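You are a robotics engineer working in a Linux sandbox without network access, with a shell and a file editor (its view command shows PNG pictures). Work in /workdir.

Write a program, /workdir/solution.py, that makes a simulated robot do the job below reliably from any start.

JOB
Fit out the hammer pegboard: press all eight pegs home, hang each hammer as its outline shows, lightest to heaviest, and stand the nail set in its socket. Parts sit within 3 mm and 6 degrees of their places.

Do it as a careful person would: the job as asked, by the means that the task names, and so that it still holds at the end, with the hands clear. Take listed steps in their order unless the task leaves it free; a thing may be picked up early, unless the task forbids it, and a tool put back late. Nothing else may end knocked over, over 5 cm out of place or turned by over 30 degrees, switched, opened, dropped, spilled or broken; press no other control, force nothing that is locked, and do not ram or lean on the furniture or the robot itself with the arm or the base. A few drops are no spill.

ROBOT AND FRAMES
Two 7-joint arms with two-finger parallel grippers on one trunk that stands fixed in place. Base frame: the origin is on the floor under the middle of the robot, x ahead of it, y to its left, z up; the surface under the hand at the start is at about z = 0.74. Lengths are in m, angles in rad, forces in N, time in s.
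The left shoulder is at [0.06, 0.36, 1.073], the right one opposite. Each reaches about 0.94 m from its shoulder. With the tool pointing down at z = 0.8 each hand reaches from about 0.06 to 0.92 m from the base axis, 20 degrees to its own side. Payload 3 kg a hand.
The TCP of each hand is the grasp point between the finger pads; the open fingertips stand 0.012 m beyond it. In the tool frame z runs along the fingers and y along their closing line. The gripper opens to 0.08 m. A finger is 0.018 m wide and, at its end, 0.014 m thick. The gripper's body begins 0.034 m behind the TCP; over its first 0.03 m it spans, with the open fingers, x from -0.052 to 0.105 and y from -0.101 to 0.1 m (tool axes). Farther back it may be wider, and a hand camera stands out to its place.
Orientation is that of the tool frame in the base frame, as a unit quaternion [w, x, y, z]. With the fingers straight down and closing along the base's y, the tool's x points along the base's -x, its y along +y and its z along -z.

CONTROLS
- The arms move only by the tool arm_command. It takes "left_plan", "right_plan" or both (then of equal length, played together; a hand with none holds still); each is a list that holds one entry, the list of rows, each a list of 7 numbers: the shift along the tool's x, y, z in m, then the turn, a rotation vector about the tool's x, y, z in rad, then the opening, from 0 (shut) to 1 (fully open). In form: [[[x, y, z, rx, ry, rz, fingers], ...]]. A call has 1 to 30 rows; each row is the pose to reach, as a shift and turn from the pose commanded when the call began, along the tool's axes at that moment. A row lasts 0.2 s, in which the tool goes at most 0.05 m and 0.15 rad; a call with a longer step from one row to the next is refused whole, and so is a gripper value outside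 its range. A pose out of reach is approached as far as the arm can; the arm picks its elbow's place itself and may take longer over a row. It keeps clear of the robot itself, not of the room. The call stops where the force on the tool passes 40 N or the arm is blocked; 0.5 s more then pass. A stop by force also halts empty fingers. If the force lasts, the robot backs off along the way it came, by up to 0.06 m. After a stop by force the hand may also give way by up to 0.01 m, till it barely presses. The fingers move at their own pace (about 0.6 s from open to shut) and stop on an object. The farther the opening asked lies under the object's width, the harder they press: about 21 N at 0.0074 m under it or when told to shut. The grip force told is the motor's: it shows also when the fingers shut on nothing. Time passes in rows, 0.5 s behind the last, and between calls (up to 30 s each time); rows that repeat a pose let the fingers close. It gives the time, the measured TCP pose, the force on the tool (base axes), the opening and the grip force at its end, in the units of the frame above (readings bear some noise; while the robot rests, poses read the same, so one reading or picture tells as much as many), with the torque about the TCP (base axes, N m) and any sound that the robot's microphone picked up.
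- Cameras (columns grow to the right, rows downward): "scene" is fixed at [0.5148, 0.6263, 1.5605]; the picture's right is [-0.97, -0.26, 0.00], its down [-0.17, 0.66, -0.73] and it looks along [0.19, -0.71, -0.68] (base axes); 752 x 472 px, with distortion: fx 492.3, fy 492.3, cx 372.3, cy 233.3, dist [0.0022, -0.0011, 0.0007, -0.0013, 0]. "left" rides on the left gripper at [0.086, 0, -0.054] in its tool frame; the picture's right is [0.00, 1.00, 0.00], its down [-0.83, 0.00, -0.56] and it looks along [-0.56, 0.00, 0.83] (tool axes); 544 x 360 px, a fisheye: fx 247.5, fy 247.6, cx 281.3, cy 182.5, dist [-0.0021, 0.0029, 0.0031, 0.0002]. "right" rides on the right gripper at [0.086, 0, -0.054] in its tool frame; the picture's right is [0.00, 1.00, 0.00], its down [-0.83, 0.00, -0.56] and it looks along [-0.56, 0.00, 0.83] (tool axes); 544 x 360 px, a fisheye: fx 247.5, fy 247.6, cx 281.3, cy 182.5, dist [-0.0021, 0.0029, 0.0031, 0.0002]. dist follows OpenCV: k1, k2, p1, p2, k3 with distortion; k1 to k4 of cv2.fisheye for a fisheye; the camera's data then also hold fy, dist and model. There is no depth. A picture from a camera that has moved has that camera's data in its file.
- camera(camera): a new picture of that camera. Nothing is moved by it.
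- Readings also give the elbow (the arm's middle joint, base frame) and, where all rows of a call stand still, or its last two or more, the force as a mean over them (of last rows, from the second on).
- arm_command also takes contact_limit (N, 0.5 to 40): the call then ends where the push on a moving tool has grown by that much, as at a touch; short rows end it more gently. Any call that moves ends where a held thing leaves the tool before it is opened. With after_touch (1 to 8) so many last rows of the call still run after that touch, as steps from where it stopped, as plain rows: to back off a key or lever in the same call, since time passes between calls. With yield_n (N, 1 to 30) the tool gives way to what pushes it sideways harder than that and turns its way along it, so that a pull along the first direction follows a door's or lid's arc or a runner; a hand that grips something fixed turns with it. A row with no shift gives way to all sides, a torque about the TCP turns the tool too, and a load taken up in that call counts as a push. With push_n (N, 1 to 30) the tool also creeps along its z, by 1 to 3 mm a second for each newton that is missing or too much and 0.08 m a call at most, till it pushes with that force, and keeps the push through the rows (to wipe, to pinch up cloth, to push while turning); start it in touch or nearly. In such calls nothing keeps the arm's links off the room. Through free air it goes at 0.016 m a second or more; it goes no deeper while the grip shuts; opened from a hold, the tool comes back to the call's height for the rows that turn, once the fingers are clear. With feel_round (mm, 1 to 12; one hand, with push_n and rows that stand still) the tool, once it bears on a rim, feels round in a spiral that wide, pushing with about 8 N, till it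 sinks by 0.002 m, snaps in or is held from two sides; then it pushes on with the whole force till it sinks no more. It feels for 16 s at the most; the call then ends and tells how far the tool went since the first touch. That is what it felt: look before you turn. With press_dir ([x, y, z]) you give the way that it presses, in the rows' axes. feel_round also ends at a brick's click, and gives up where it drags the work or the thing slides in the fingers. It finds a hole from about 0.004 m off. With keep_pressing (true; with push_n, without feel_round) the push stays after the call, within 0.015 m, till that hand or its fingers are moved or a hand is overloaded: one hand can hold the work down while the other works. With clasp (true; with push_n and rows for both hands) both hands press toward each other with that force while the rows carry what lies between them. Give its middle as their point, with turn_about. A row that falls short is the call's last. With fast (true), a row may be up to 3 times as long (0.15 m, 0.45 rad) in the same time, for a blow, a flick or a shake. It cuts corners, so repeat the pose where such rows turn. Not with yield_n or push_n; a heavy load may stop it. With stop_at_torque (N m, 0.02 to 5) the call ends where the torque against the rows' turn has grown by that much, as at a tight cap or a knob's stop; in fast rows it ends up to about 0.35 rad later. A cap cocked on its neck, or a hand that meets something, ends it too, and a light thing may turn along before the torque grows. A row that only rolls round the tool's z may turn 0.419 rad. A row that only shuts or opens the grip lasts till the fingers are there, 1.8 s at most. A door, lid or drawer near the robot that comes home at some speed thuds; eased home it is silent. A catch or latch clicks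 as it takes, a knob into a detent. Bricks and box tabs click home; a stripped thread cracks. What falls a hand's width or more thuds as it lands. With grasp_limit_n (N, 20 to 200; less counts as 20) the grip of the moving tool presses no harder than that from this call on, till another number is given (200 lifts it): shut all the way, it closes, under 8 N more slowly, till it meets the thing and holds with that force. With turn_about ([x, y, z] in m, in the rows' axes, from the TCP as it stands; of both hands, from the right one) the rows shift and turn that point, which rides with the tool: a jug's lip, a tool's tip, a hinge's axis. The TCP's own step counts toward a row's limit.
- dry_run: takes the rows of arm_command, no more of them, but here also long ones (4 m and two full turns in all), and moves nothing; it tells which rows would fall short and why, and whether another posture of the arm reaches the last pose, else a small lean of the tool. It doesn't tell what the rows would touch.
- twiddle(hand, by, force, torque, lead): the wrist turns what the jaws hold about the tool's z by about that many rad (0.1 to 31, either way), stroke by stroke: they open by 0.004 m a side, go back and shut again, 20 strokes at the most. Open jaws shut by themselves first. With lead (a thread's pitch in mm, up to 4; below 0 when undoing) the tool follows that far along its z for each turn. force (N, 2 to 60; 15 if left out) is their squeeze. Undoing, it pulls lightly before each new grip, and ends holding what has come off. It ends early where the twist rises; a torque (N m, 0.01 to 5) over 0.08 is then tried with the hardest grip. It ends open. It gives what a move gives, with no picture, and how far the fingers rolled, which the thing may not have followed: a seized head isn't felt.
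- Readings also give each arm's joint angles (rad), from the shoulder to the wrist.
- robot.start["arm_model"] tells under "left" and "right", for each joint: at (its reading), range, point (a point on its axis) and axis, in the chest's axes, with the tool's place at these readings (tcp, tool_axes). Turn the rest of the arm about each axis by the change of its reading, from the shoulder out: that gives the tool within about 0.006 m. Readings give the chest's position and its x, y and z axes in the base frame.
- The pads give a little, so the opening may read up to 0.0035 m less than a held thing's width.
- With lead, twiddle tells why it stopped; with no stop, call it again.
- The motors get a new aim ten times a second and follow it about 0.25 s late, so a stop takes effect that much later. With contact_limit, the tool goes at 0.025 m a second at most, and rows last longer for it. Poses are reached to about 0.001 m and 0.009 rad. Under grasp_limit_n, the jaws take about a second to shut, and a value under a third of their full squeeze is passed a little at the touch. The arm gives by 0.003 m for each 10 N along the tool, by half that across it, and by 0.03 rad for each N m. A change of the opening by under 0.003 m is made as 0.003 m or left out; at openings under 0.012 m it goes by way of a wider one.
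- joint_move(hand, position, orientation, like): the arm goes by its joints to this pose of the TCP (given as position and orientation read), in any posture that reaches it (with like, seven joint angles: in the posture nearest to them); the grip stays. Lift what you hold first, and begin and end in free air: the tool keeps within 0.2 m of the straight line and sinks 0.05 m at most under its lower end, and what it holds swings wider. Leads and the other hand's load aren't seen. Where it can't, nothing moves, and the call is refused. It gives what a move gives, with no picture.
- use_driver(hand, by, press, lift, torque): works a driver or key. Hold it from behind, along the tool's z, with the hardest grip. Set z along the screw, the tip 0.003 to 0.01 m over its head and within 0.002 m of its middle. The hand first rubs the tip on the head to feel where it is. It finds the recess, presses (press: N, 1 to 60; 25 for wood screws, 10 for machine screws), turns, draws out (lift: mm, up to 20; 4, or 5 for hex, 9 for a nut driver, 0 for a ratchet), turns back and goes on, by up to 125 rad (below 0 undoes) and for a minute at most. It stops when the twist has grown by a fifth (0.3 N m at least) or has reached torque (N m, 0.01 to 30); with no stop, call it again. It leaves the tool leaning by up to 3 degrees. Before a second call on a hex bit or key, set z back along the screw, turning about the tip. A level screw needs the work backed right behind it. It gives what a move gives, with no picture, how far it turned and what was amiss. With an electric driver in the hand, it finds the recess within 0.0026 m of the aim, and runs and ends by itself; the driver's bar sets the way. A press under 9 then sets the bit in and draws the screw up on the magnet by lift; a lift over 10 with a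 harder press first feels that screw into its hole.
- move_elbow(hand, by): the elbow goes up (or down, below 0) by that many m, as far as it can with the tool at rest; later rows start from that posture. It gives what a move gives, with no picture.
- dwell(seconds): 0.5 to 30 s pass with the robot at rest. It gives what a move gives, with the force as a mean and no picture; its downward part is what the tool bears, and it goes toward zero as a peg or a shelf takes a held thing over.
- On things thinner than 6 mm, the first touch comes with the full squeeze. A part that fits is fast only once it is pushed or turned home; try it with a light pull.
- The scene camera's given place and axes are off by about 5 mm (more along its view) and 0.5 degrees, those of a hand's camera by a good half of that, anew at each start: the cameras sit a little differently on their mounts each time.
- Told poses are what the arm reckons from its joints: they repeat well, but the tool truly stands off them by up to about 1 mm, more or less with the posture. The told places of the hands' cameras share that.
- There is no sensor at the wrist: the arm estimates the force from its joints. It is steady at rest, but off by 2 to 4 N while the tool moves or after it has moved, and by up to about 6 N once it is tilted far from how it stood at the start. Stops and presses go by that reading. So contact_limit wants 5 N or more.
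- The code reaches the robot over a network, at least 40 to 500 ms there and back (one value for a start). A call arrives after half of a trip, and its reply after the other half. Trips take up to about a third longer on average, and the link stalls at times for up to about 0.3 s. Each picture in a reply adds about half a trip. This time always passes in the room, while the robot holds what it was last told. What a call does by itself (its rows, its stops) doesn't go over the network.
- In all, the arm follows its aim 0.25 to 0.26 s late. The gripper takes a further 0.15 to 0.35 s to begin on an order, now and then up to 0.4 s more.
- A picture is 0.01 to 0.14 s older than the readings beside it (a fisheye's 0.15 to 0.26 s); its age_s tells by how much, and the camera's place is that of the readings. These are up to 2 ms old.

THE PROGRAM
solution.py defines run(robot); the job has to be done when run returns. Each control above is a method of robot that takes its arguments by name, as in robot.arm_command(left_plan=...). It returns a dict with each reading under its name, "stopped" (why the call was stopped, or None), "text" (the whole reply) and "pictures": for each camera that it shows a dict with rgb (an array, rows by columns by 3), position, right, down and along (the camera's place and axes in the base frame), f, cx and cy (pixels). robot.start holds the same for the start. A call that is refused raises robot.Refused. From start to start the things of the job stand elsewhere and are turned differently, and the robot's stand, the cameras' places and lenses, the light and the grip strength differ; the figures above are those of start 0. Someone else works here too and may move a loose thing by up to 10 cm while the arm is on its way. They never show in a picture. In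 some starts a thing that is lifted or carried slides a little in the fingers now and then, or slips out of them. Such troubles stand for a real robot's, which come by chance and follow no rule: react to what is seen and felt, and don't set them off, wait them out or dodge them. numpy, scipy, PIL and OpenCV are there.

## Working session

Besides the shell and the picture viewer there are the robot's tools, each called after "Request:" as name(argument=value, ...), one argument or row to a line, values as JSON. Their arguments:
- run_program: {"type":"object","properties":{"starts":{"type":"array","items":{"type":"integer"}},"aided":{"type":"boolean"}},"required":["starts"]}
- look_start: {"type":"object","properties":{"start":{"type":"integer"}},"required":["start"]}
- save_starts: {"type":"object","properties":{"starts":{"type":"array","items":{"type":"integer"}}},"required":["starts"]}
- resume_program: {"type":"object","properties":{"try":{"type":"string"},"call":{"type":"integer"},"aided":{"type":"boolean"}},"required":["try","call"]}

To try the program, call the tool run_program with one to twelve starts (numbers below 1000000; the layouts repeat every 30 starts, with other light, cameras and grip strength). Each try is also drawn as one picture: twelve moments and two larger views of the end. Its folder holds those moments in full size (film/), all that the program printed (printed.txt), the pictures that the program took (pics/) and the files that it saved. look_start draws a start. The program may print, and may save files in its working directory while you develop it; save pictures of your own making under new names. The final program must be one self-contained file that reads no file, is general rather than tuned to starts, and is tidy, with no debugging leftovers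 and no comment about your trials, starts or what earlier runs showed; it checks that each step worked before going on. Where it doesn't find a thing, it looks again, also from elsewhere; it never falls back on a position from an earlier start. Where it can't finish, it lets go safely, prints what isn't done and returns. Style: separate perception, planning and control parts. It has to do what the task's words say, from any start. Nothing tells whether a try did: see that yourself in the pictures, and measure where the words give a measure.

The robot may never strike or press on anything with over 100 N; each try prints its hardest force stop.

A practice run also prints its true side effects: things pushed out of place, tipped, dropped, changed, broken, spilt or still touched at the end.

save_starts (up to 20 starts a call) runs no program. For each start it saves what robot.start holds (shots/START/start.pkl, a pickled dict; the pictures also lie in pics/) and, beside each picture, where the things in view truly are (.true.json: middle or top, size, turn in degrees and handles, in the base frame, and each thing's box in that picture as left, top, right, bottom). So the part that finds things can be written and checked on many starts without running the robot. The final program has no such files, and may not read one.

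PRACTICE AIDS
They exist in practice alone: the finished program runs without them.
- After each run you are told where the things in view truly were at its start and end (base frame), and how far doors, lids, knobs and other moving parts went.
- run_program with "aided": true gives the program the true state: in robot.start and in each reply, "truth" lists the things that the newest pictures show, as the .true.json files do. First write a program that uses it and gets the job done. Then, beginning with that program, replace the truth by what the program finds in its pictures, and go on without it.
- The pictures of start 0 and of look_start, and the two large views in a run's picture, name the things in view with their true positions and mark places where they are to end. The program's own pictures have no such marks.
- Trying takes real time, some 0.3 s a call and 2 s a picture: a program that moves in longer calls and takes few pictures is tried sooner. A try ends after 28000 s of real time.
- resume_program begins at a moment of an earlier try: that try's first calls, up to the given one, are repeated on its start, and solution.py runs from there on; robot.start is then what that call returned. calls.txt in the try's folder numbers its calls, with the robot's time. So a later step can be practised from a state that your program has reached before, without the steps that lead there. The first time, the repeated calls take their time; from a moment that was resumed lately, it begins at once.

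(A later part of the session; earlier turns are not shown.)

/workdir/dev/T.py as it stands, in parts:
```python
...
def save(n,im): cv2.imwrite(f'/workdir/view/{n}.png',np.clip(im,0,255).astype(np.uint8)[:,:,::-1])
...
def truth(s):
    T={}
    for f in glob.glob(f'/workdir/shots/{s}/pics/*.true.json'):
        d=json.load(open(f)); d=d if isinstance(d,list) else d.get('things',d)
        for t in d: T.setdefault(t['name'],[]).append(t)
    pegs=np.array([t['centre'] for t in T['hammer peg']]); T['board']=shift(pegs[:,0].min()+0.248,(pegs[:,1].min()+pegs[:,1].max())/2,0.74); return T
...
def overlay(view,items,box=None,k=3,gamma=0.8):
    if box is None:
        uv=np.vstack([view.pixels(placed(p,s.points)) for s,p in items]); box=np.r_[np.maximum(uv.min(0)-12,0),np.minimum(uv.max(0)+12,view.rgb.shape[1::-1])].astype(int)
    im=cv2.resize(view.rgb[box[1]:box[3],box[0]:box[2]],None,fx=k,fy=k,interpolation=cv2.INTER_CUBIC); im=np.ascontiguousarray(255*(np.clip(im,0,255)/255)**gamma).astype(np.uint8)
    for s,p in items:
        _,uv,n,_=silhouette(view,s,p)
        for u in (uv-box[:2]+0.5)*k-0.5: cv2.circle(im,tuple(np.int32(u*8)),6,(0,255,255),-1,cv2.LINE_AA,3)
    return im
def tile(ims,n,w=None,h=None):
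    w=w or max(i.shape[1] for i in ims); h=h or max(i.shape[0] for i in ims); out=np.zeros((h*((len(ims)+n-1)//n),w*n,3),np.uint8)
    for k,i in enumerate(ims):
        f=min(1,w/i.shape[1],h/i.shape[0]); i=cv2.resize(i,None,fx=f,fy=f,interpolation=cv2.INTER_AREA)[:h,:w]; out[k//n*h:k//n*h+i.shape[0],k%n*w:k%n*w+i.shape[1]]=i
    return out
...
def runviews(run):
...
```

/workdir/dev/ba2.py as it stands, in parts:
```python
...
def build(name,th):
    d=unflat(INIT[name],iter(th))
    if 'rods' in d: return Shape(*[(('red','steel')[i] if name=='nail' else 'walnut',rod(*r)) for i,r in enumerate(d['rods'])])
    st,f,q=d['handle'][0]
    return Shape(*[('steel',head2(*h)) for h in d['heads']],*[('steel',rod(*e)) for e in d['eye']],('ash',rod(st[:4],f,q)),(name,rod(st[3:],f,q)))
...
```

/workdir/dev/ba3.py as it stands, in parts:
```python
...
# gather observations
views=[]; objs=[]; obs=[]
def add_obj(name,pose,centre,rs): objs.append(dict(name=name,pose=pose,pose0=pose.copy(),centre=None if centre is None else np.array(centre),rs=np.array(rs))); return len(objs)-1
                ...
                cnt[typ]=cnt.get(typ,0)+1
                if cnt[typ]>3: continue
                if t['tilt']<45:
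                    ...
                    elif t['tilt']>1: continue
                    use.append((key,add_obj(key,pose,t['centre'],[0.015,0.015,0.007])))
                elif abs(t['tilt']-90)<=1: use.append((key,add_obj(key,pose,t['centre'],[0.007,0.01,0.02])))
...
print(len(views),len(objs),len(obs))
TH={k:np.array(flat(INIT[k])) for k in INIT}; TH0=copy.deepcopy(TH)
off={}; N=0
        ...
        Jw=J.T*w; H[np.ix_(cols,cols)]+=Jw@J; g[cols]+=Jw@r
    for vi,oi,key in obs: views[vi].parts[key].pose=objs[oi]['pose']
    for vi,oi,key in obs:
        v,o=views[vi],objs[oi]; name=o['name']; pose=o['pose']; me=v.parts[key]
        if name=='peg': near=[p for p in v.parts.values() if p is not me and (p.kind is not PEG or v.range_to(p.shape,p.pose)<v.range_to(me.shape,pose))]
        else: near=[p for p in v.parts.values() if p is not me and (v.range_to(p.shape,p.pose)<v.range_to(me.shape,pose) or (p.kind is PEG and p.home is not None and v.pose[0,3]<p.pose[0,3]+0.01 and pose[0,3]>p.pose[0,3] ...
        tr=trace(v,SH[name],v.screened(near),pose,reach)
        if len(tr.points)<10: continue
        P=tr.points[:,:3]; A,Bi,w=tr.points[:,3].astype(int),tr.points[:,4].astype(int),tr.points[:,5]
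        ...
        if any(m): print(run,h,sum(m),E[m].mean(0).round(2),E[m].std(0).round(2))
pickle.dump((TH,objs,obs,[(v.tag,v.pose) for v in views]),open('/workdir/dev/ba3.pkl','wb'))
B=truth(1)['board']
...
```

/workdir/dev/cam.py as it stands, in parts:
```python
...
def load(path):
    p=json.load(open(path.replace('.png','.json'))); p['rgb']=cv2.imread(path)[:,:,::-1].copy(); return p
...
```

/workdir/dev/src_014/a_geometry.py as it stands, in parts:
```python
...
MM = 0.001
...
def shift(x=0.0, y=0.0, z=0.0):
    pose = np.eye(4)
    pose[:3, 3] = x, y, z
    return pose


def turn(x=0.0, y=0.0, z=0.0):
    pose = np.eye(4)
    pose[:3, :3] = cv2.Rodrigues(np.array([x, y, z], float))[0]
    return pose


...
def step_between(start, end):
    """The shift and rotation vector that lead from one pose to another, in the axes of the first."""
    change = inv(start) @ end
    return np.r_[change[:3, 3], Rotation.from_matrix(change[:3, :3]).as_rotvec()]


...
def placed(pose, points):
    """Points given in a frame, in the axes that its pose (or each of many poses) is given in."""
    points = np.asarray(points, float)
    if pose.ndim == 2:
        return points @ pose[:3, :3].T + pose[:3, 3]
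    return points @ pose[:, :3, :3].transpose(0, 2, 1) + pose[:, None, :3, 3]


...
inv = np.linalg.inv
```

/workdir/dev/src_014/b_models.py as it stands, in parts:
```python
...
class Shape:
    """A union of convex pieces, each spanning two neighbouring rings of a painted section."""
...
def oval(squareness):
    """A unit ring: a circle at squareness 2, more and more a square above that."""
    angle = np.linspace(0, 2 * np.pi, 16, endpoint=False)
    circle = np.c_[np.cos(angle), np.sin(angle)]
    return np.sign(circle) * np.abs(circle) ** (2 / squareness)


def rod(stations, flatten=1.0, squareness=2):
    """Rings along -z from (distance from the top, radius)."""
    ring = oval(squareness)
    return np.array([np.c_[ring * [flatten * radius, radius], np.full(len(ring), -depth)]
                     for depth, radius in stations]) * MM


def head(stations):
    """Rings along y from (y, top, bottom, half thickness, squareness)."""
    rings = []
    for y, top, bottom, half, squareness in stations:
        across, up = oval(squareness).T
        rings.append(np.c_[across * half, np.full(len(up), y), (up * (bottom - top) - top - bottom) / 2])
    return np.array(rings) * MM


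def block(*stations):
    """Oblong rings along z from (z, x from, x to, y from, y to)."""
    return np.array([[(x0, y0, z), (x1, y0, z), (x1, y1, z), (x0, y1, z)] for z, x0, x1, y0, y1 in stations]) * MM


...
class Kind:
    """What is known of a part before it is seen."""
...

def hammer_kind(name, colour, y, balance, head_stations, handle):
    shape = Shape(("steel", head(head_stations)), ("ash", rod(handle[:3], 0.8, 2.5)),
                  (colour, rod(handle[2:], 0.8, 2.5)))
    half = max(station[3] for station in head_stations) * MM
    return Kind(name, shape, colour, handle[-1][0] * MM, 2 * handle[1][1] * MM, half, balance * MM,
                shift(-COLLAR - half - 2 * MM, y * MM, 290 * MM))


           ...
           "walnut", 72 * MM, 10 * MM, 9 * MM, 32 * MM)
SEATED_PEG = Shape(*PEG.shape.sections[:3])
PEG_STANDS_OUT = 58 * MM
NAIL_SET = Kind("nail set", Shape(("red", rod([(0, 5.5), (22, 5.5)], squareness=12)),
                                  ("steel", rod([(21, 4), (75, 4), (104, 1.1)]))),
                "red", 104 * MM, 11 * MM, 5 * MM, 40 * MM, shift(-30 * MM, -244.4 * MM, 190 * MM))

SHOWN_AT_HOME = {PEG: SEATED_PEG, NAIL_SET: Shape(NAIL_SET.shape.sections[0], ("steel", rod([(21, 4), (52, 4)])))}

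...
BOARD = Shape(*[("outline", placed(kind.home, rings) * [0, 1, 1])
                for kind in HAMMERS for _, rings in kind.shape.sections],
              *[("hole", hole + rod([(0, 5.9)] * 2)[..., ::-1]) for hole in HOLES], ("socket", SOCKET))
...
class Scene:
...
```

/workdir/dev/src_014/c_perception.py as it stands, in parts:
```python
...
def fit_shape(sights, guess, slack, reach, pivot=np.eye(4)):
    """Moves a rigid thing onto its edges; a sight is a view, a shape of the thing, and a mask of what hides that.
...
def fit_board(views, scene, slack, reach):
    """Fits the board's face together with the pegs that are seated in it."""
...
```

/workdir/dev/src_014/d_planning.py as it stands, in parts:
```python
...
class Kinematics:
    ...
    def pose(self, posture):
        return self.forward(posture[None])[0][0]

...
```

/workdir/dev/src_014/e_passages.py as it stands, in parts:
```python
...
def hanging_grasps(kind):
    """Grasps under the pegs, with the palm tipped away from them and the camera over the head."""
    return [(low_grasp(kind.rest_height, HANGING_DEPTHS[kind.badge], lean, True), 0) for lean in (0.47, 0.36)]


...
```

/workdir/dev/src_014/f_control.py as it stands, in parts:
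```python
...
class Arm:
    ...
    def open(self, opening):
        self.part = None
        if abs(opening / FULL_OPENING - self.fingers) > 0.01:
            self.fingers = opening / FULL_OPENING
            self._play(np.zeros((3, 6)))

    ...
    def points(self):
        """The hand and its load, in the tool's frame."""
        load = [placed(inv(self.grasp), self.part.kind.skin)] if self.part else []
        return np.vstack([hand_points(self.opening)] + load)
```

View /workdir/view/cal.png

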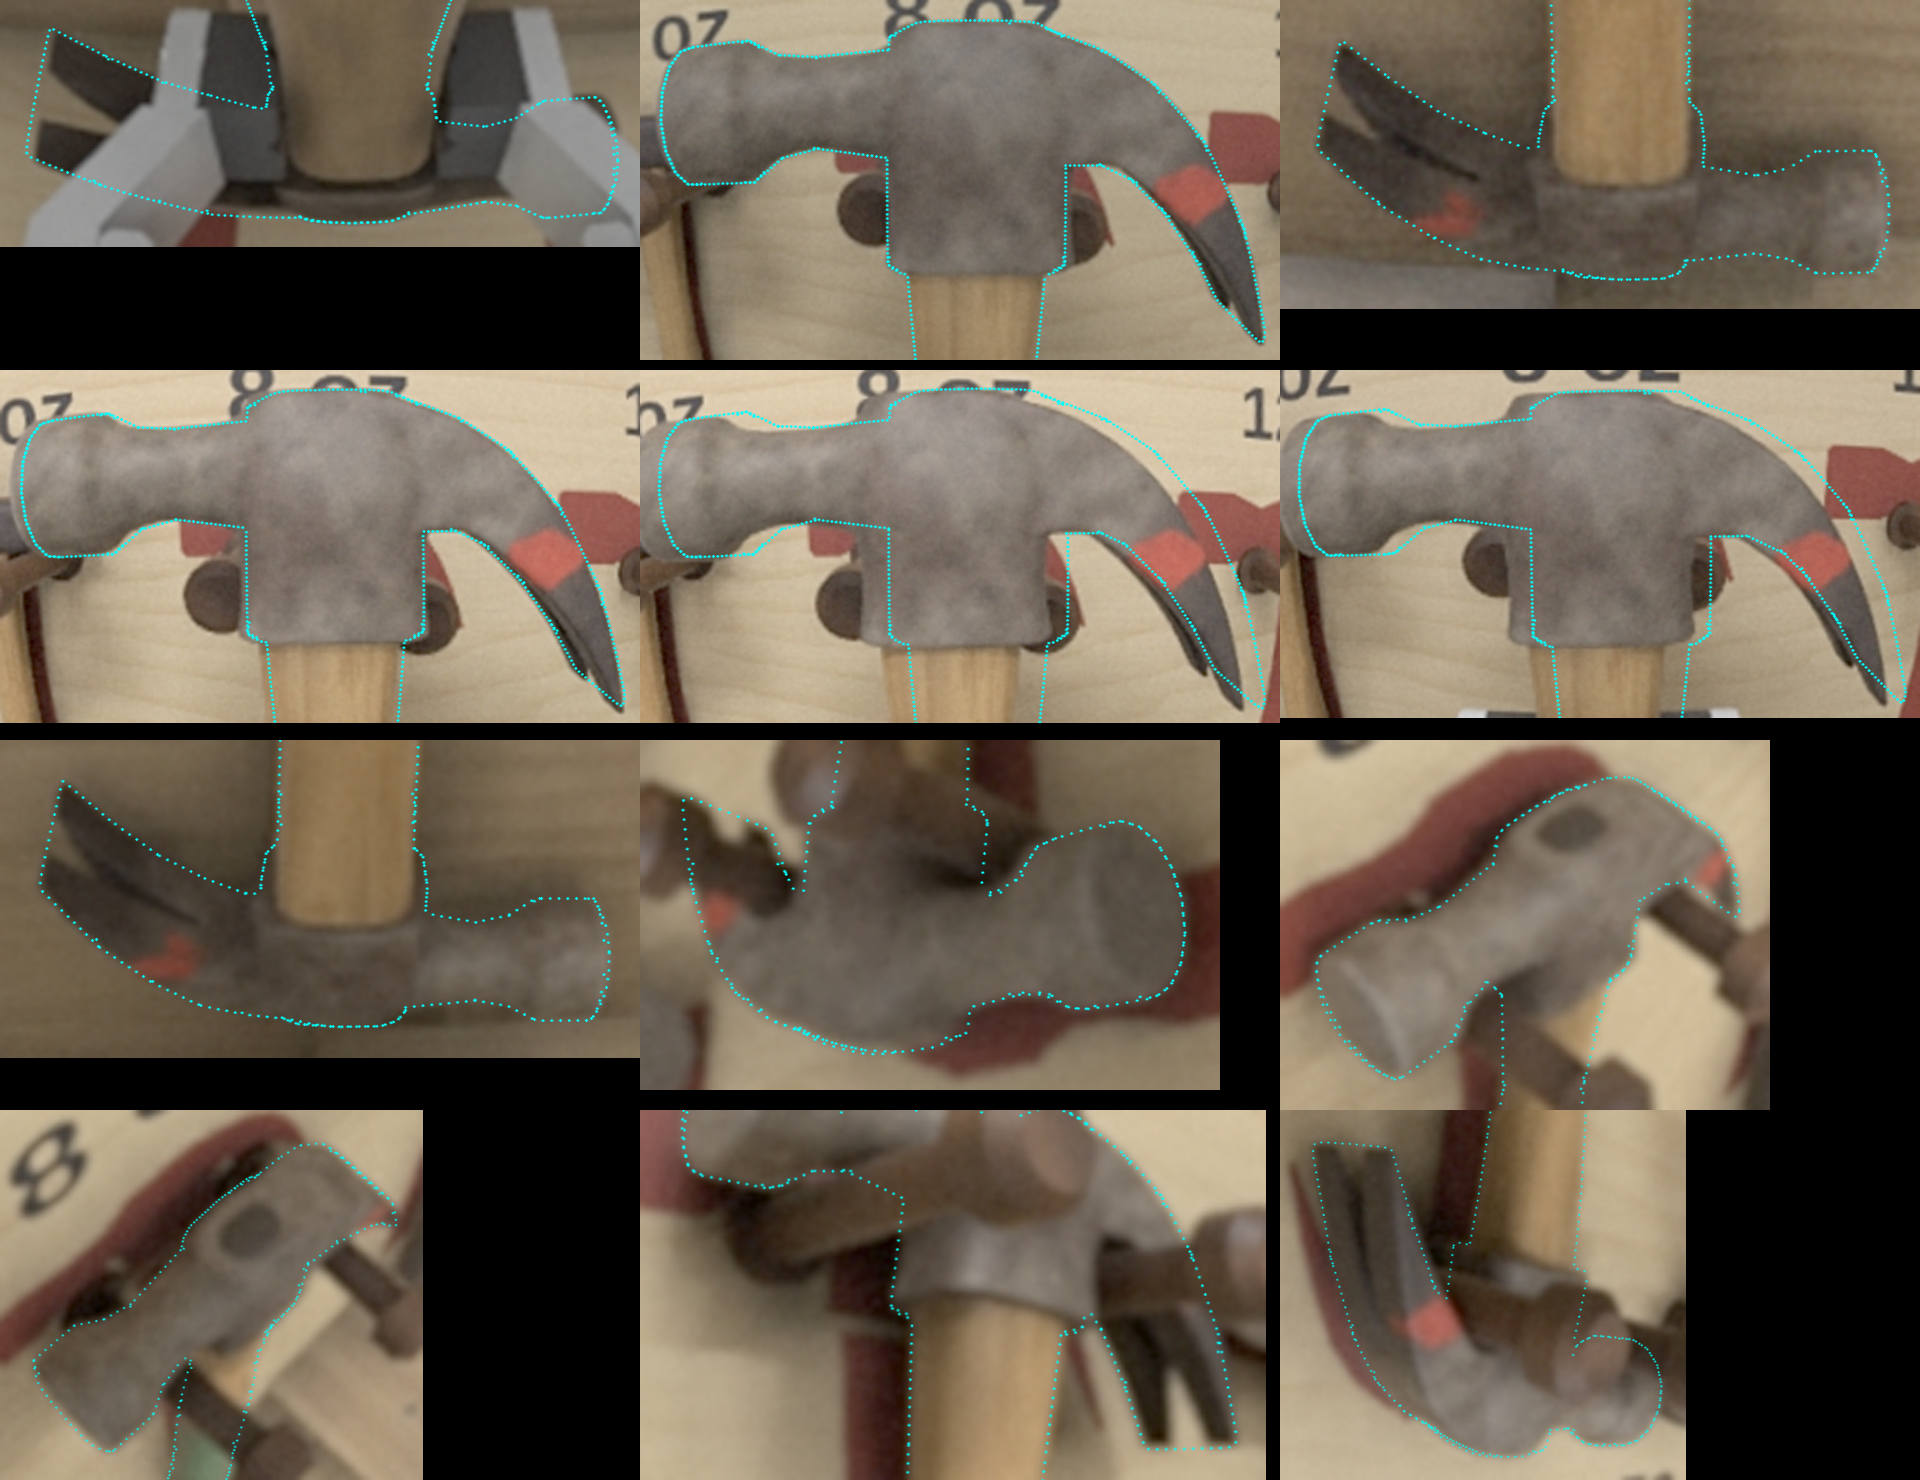

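```bash
cd /workdir; python3 - <<'E'
s=open('dev/ba3.py').read()
s=s.replace("""                    use.append((key,add_obj(key,pose,t['centre'],[0.015,0.015,0.007])))""","""                    sh=build(key,PREV[key]); fs=[fit_shape([(v,sh,v.fingers)],pose@c@turn(x=a)@inv(c),[0.001,0.001,0.001,0.02,0.02,0.01],10,c) for a in (0,0.015,-0.015)]
                    f=max(fs,key=lambda f:f.support); pose=f.pose
                    if f.support<0.7: print('weak',run,n,key,f.support); continue
                    use.append((key,add_obj(key,pose,t['centre'],[0.03,0.03,0.007]))); objs[-1]['pose0'][:3,:3]=(turn(z=np.radians(t['yaw']+90)-np.arctan2(-pose[0,1],pose[1,1]))@pose)[:3,:3]""")
s=s.replace("views=[]; objs=[]; obs=[]","views=[]; objs=[]; obs=[]; PREV=pickle.load(open('/workdir/dev/ba3.pkl','rb'))[0]")
s=s.replace("TH0=copy.deepcopy(TH)","TH0=copy.deepcopy(TH); TH=copy.deepcopy(PREV)")
s=s.replace("open('/workdir/dev/ba3.pkl','wb')","open('/workdir/dev/ba4.pkl','wb')")
s=s.replace("if cnt[typ]>3: continue","if cnt[typ]>4: continue")
s+="""
for vi,oi,key in obs:
    v,o=views[vi],objs[oi]
    if v.tag[0][:3]!='015' and key in('green','black') and o['pose'][2,2]>0.9 and abs(placed(inv(v.tool),o['pose'][:3,3])[2])<0.06:
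        g=hanging_grasps(KINDS[key])[0][0]; G=shift(*g[:3,3]); tool=v.pose@inv(v.pose0)@v.tool
        print(v.tag,v.hand,key,round(o['sup'],2),(step_between(tool@inv(g)@G,o['pose']@G)*[1e3,1e3,1e3,57.3,57.3,57.3]).round(1))
"""
open('dev/ba4.py','w').write(s)
E
time python3 dev/ba4.py | grep -v '^01[345]_'
```

```text
weak 014_start2 513 white 0.0
167 107 745
0 {'yellow': 0.823, 'green': 0.406, 'peg': 0.551, 'black': 0.572, 'white': 0.584, 'nail': 0.611}
1 {'yellow': 0.914, 'green': 0.577, 'peg': 0.786, 'black': 0.765, 'white': 0.829, 'nail': 0.918}
2 {'yellow': 0.921, 'green': 0.711, 'peg': 0.846, 'black': 0.789, 'white': 0.861, 'nail': 0.92}
3 {'yellow': 0.92, 'green': 0.737, 'peg': 0.862, 'black': 0.793, 'white': 0.869, 'nail': 0.921}
4 {'yellow': 0.956, 'green': 0.821, 'peg': 0.917, 'black': 0.89, 'white': 0.914, 'nail': 0.962}
5 {'yellow': 0.959, 'green': 0.845, 'peg': 0.943, 'black': 0.909, 'white': 0.928, 'nail': 0.976}
6 {'yellow': 0.96, 'green': 0.866, 'peg': 0.947, 'black': 0.917, 'white': 0.931, 'nail': 0.984}
7 {'yellow': 0.96, 'green': 0.885, 'peg': 0.947, 'black': 0.918, 'white': 0.934, 'nail': 0.983}
8 {'yellow': 0.961, 'green': 0.893, 'peg': 0.948, 'black': 0.92, 'white': 0.934, 'nail': 0.982}
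9 {'yellow': 0.961, 'green': 0.894, 'peg': 0.947, 'black': 0.92, 'white': 0.933, 'nail': 0.98}
10 {'yellow': 0.959, 'green': 0.896, 'peg': 0.947, 'black': 0.919, 'white': 0.933, 'nail': 0.982}
yellow {'heads': [([(42.65, 6.22, 11.81, 2.83), (41.25, 4.35, 13.33, 3.99), (24.32, 2.02, 16.78, 6.13), (10.35, 0.48, 18.45, 9.03), (-2.12, -0.1, 18.19, 9.11), (-13.63, 0.08, 17.55, 8.58), (-34.35, 1.76, 15.48, 6.57), (-34.97, 3.32, 14.32, 5.69)], 4.1)], 'eye': [], 'handle': [([(15.04, 8.73), (45.0, 7.76), (73.0, 7.11), (112.17, 8.89), (175.0, 9.25), (221.96, 10.24), (224.9, 8.83)], 0.8, 2.6)]}
[ 18.2113  77.616  224.9942]
green {'heads': [([(48.23, 4.93, 21.15, 8.88), (46.61, 0.93, 23.99, 11.57), (35.96, 0.69, 23.79, 11.62), (31.1, 3.4, 20.06, 8.45), (25.13, 4.15, 18.5, 7.61), (10.04, 3.5, 20.57, 9.37)], 1.97), ([(-3.43, -0.28, 20.0, 9.47), (-9.31, 0.52, 20.31, 9.16), (-17.99, 3.53, 20.45, 9.78), (-25.45, 7.95, 23.77, 10.51), (-33.23, 15.54, 30.67, 10.57), (-40.95, 28.45, 40.1, 10.73), (-47.27, 45.6, 49.12, 10.8)], 5.78)], 'eye': [([(-0.02, 9.52), (1.79, 12.61), (35.92, 13.74), (36.46, 12.1)], 0.73, 3.75)], 'handle': [([(35.05, 11.33), (57.0, 10.27), (79.0, 9.4), (124.98, 11.62), (200.0, 12.25), (245.68, 13.86), (249.99, 12.5)], 0.74, 2.9)]}
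[ 23.2331  95.4951 250.2704]
black {'heads': [([(60.33, 4.57, 23.95, 10.12), (58.83, 1.11, 27.43, 13.16), (36.68, 0.66, 27.39, 13.27), (31.39, 4.03, 25.0, 10.34), (24.58, 6.08, 23.7, 8.95), (11.15, 2.18, 26.65, 11.94)], 2.09), ([(-3.5, -0.03, 17.82, 10.76), (-13.72, 0.64, 18.3, 10.2), (-26.48, 4.13, 17.63, 11.08), (-38.7, 8.64, 19.38, 11.04), (-51.68, 15.86, 22.93, 11.08), (-63.21, 24.72, 26.09, 10.96)], 5.92)], 'eye': [([(0.17, 10.89), (0.57, 12.7), (37.74, 15.29), (38.23, 13.34)], 0.7, 4.52)], 'handle': [([(35.97, 11.86), (60.0, 10.53), (85.0, 9.7), (128.55, 11.96), (208.0, 12.7), (253.84, 14.31), (257.99, 12.88)], 0.77, 2.81)]}
[ 26.5422 123.5417 258.0155]
white {'heads': [([(32.95, 6.73, 28.79, 11.64), (30.93, 3.33, 32.66, 14.01), (22.89, 1.26, 34.01, 14.86), (3.19, -0.05, 33.98, 16.11), (-15.18, 0.28, 34.26, 15.99), (-25.64, 5.91, 33.75, 14.71), (-33.95, 12.86, 31.84, 13.68), (-37.07, 16.59, 28.61, 11.74)], 3.38)], 'eye': [], 'handle': [([(30.04, 11.53), (52.0, 10.43), (74.0, 9.3), (120.8, 11.72), (192.0, 12.42), (236.09, 13.94), (239.93, 11.93)], 0.78, 2.56)]}
[ 32.2192  70.0269 239.9771]
peg {'rods': [([(0.04, 5.99), (2.85, 8.93), (10.23, 8.85), (10.87, 6.88)],), ([(9.1, 4.78), (56.02, 4.68)],), ([(54.76, 8.87), (57.91, 8.57)],)]}
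[17.8648 17.8648 57.8679]
nail {'rods': [([(0.0, 5.36), (20.84, 5.38)], 0.99, 12.02), ([(21.02, 3.73), (53.29, 3.75)],)]}
[10.6346 10.7572 53.2828]
yellow [-13.2947 199.2402 289.9446   0.5319  -0.4197   0.5527]
green [-20.8107  81.7099 287.5744   3.3413  -2.2295  -1.4552]
peg [267.7649 178.9247  57.5574  -0.3518  -0.273    0.    ]
peg [267.6746 220.7293  57.5666  -0.0273  -0.2768  -0.    ]
peg [262.3196 107.7219  58.2645   2.1446  -3.0273  -0.0001]
peg [258.4928  63.6312  57.9014  -0.1822  -2.5549  -0.0002]
black [-15.9744 -53.0403 289.6587  -0.122   -0.4629   0.8649]
peg [259.4766 -29.2552  57.8124   0.5056  -1.2811  -0.    ]
peg [267.3945 -77.8682  57.807    0.0032   0.1391   0.    ]
peg [ 250.318  -153.8555   57.8267   -0.3439   -0.9794   -0.    ]
white [ -20.638  -177.6538  289.4073    0.4284   -1.3013    0.5219]
nail [ -32.6662 -243.2966  188.7966    0.0816   -1.7222   -0.2788]
peg [ 250.0075 -200.0314   57.845    -0.1034   -1.1652   -0.    ]
('013_start3', 298) left green 0.88 [-1.4 -0.2 -0.9 -0.2 -6.9 -0.2]
('013_start3', 323) left black 0.92 [-1.5 -0.1 -0.2 -0.1  5.1  0.4]
('014_start0', 438) right green 0.9 [ 1.  -0.1 -0.5 -0.5 -4.7 -0.1]
('014_start0', 457) right green 0.88 [-0.4 -0.2 -0.6 -1.1 -5.9  0.2]
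('014_start0', 476) right green 0.9 [ 0.  -0.3 -7.2 -1.1 -5.7 -0.3]
('014_start0', 505) right green 0.89 [ 1.1 -0.1 -0.3 -0.7 -4.8 -0.1]
('014_start0', 579) right black 0.89 [-0.2 -0.2  2.  -0.5  9.8  0.2]
('014_start1', 338) right green 0.91 [ 0.7 -0.2 -1.5 -0.2 -7.8 -0.3]
('014_start1', 357) right green 0.89 [-1.1 -0.2 -0.3 -0.2 -6.3 -0.6]
('014_start1', 376) right green 0.91 [-1.1 -0.4 -0.3 -0.7 -6.3  0.6]
('014_start1', 395) right green 0.87 [-0.5 -0.3 -0.4 -1.1 -7.9 -1.7]
('014_start1', 514) right black 0.87 [ 1.2 -0.3  0.  -0.6 -2.7  0.6]
('014_start2', 295) left green 0.86 [ 1.   0.1  0.1  0.1 -7.2 -0.2]
('014_start2', 314) left green 0.89 [ 1.   0.1 -0.5 -0.1 -7.2 -1.1]
('014_start2', 333) left green 0.85 [-1.   0.3 -0.3  0.2 -7.1 -3.3]
('014_start2', 352) left green 0.88 [ 0.1  0.3 -0.3  0.3 -6.8 -3.2]
('014_start2', 446) left black 0.92 [-1.5  0.   1.7 -0.2  7.8 -0.2]
('014_start11', 300) right green 0.88 [-0.7 -0.3 -0.6 -0.5  0.8  0.2]
('014_start11', 355) right black 0.91 [-0.8 -0.1  2.2 -0.4  8.7 -0.2]
real	2m22.517s
user	3m36.404s
sys	0m13.837s
```

```bash
cd /workdir; python3 - <<'E'
s=open('src/b_models.py').read()
a=s.index('def head(stations):'); b=s.index('def block(')
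s=s[:a]+'''def bar(stations, squareness):
    """Rings along y from (y, top, bottom, half thickness)."""
    across, up = oval(squareness).T
    return np.array([np.c_[across * half, np.full(len(up), y), (up * (bottom - top) - top - bottom) / 2]
                     for y, top, bottom, half in stations]) * MM


'''+s[b:]
a=s.index('def hammer_kind('); b=s.index('SEATED_PEG =')
s=s[:a]+'''def hammer_kind(name, colour, y, balance, head, handle):
    shape = Shape(*[("steel", rings) for rings in head], ("ash", handle[:4]), (colour, handle[3:]))
    half, _, _ = shape.points.max(0)
    return Kind(name, shape, colour, -handle[-1, 0, 2], 2 * handle[2, :, 1].max(), half, balance * MM,
                shift(-COLLAR - half - 2 * MM, y * MM, 290 * MM))


COLLAR = 3 * MM
HAMMERS = [
    hammer_kind("4 oz tack hammer", "yellow", 199.9, 55, [
        bar([(42.6, 6.2, 11.8, 2.8), (41.2, 4.4, 13.3, 4), (24.3, 2, 16.8, 6.1), (10.3, 0.5, 18.4, 9),
             (-2.1, 0, 18.2, 9.1), (-13.6, 0.1, 17.6, 8.6), (-34.3, 1.8, 15.5, 6.6), (-35, 3.3, 14.3, 5.7)], 4.1)],
        rod([(15, 8.7), (45, 7.8), (73, 7.1), (112.2, 8.9), (175, 9.2), (222, 10.2), (225, 8.8)], 0.8, 2.6)),
    hammer_kind("8 oz curved claw hammer", "green", 87.1, 60, [
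        bar([(48.2, 4.9, 21.1, 8.9), (46.6, 0.9, 24, 11.6), (36, 0.7, 23.8, 11.6), (31.1, 3.4, 20.1, 8.5),
             (25.1, 4.1, 18.5, 7.6), (10, 3.5, 20.6, 9.4)], 2),
        rod([(0, 9.5), (1.8, 12.6), (35.9, 13.7), (36.5, 12.1)], 0.73, 3.8),
        bar([(-3.4, -0.2, 20, 9.5), (-9.3, 0.5, 20.3, 9.2), (-18, 3.5, 20.4, 9.8), (-25.4, 8, 23.8, 10.5),
             (-33.2, 15.5, 30.7, 10.6), (-41, 28.4, 40.1, 10.7), (-47.3, 45.6, 49.1, 10.8)], 5.8)],
        rod([(35, 11.3), (57, 10.3), (79, 9.4), (125, 11.6), (200, 12.2), (245.7, 13.9), (250, 12.5)], 0.74, 2.9)),
    hammer_kind("12 oz straight claw hammer", "black", -53.4, 60, [
        bar([(60.3, 4.6, 24, 10.1), (58.8, 1.1, 27.4, 13.2), (36.7, 0.7, 27.4, 13.2), (31.4, 4, 25, 10.3),
             (24.6, 6.1, 23.7, 9), (11.1, 2.2, 26.6, 11.9)], 2.1),
        rod([(0.2, 10.9), (0.6, 12.7), (37.7, 15.3), (38.2, 13.3)], 0.7, 4.5),
        bar([(-3.5, 0, 17.8, 10.8), (-13.7, 0.6, 18.3, 10.2), (-26.5, 4.1, 17.6, 11.1), (-38.7, 8.6, 19.4, 11),
             (-51.7, 15.9, 22.9, 11.1), (-63.2, 24.7, 26.1, 11)], 5.9)],
        rod([(36, 11.9), (60, 10.5), (85, 9.7), (128.6, 12), (208, 12.7), (253.8, 14.3), (258, 12.9)], 0.77, 2.8)),
    hammer_kind("16 oz cross peen hammer", "white", -177.1, 52, [
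        bar([(33, 6.7, 28.8, 11.6), (30.9, 3.3, 32.7, 14), (22.9, 1.3, 34, 14.9), (3.2, 0, 34, 16.1),
             (-15.2, 0.3, 34.3, 16), (-25.6, 5.9, 33.8, 14.7), (-34, 12.9, 31.8, 13.7), (-37, 16.6, 28.6, 11.7)], 3.4)],
        rod([(30, 11.5), (52, 10.4), (74, 9.3), (120.8, 11.7), (192, 12.4), (236.1, 13.9), (240, 11.9)], 0.78, 2.6)),
]
PEG = Kind("peg", Shape(("walnut", rod([(0, 6), (2.9, 8.9), (10.4, 8.9)])), ("walnut", rod([(9, 4.8), (56, 4.8)])),
                        ("walnut", rod([(54.8, 8.8), (58, 8.8)])), ("walnut", rod([(57, 5.5), (69, 5.5), (72, 3.5)]))),
           "walnut", 72 * MM, 10 * MM, 9 * MM, 32 * MM)
'''+s[b:]
s=s.replace('''rod([(0, 5.5), (22, 5.5)], squareness=12)''','''rod([(0, 5.4), (21, 5.4)], squareness=12)''').replace("rod([(21, 4), (75, 4), (104, 1.1)])","rod([(20, 3.8), (75, 3.8), (104, 1.1)])").replace("rod([(21, 4), (52, 4)])","rod([(20, 3.8), (53, 3.8)])")
s=s.replace("shift(-30 * MM, -244.4 * MM, 190 * MM)","shift(-30 * MM, -243.4 * MM, 189 * MM)")
open('src/b_models.py','w').write(s)
E
sed -i 's/^def head2(stations,sq):.*/def head2(stations,sq): return bar(stations,sq)/' dev/ba2.py
cat > /tmp/a.py <<'E'
exec(open('/workdir/dev/T.py').read())
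S,L,V=runviews('014_start11'); B=truth(11)['board']
ims=[np.uint8(255*(V[n].rgb/255)**0.7) for n in (383,330,394)]
ks=list(V); print(ks)
v=V[ks[5]]; sc=Scene(B,[])
f=fit_board([v],sc,0.003,8); print(f.support,step_between(B,f.pose)*[1e3,1e3,1e3,57,57,57])
save('cal',tile([tile(ims,3),overlay(v,[(BOARD,f.pose)],np.array([20,20,530,330]),k=3.2)],1))
E
python3 /tmp/a.py
```

```text
Traceback (most recent call last):
  File "/tmp/a.py", line 3, in <module>
    ims=[np.uint8(255*(V[n].rgb/255)**0.7) for n in (383,330,394)]
                       ~^^^
KeyError: 394
```

View /workdir/view/cal.png

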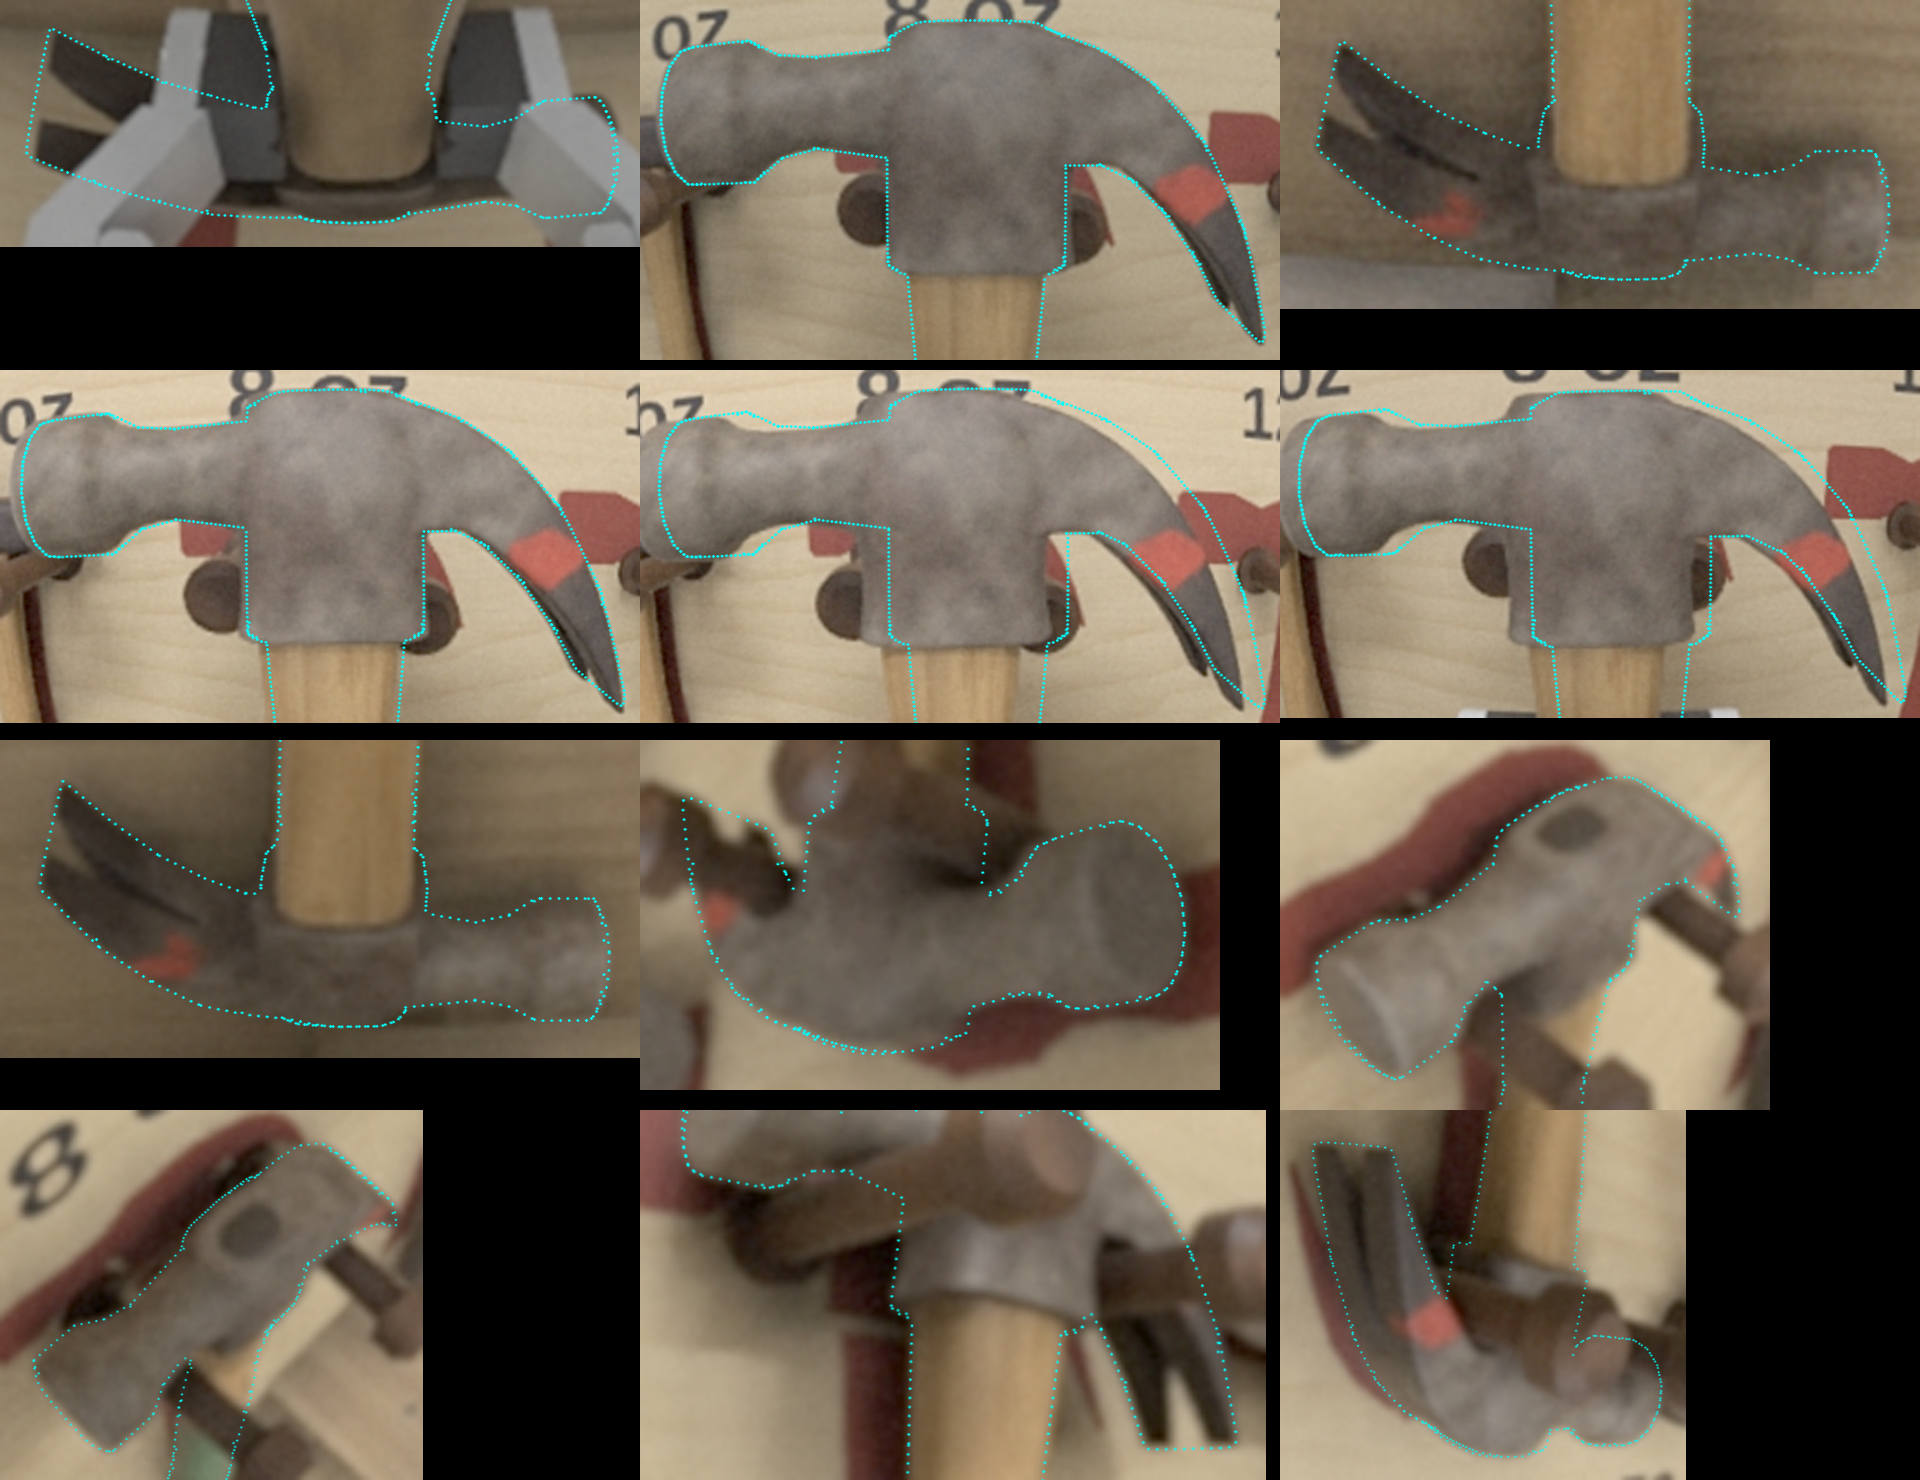

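```bash
cd /workdir; sed -i 's/(383,330,394)/(383,330,396)/' /tmp/a.py; python3 /tmp/a.py
```

```text
[2, 4, 9, 16, 20, 31, 39, 44, 54, 63, 68, 78, 86, 92, 103, 111, 117, 128, 136, 142, 153, 161, 169, 182, 190, 196, 208, 216, 222, 234, 242, 253, 261, 272, 280, 286, 300, 308, 317, 321, 330, 342, 355, 363, 374, 383, 396, 401, 414, 420, 428, 434, 440, 446]
0.9461513161659241 [ 1.0054 -0.179   1.5077  0.      0.      0.121 ]
```

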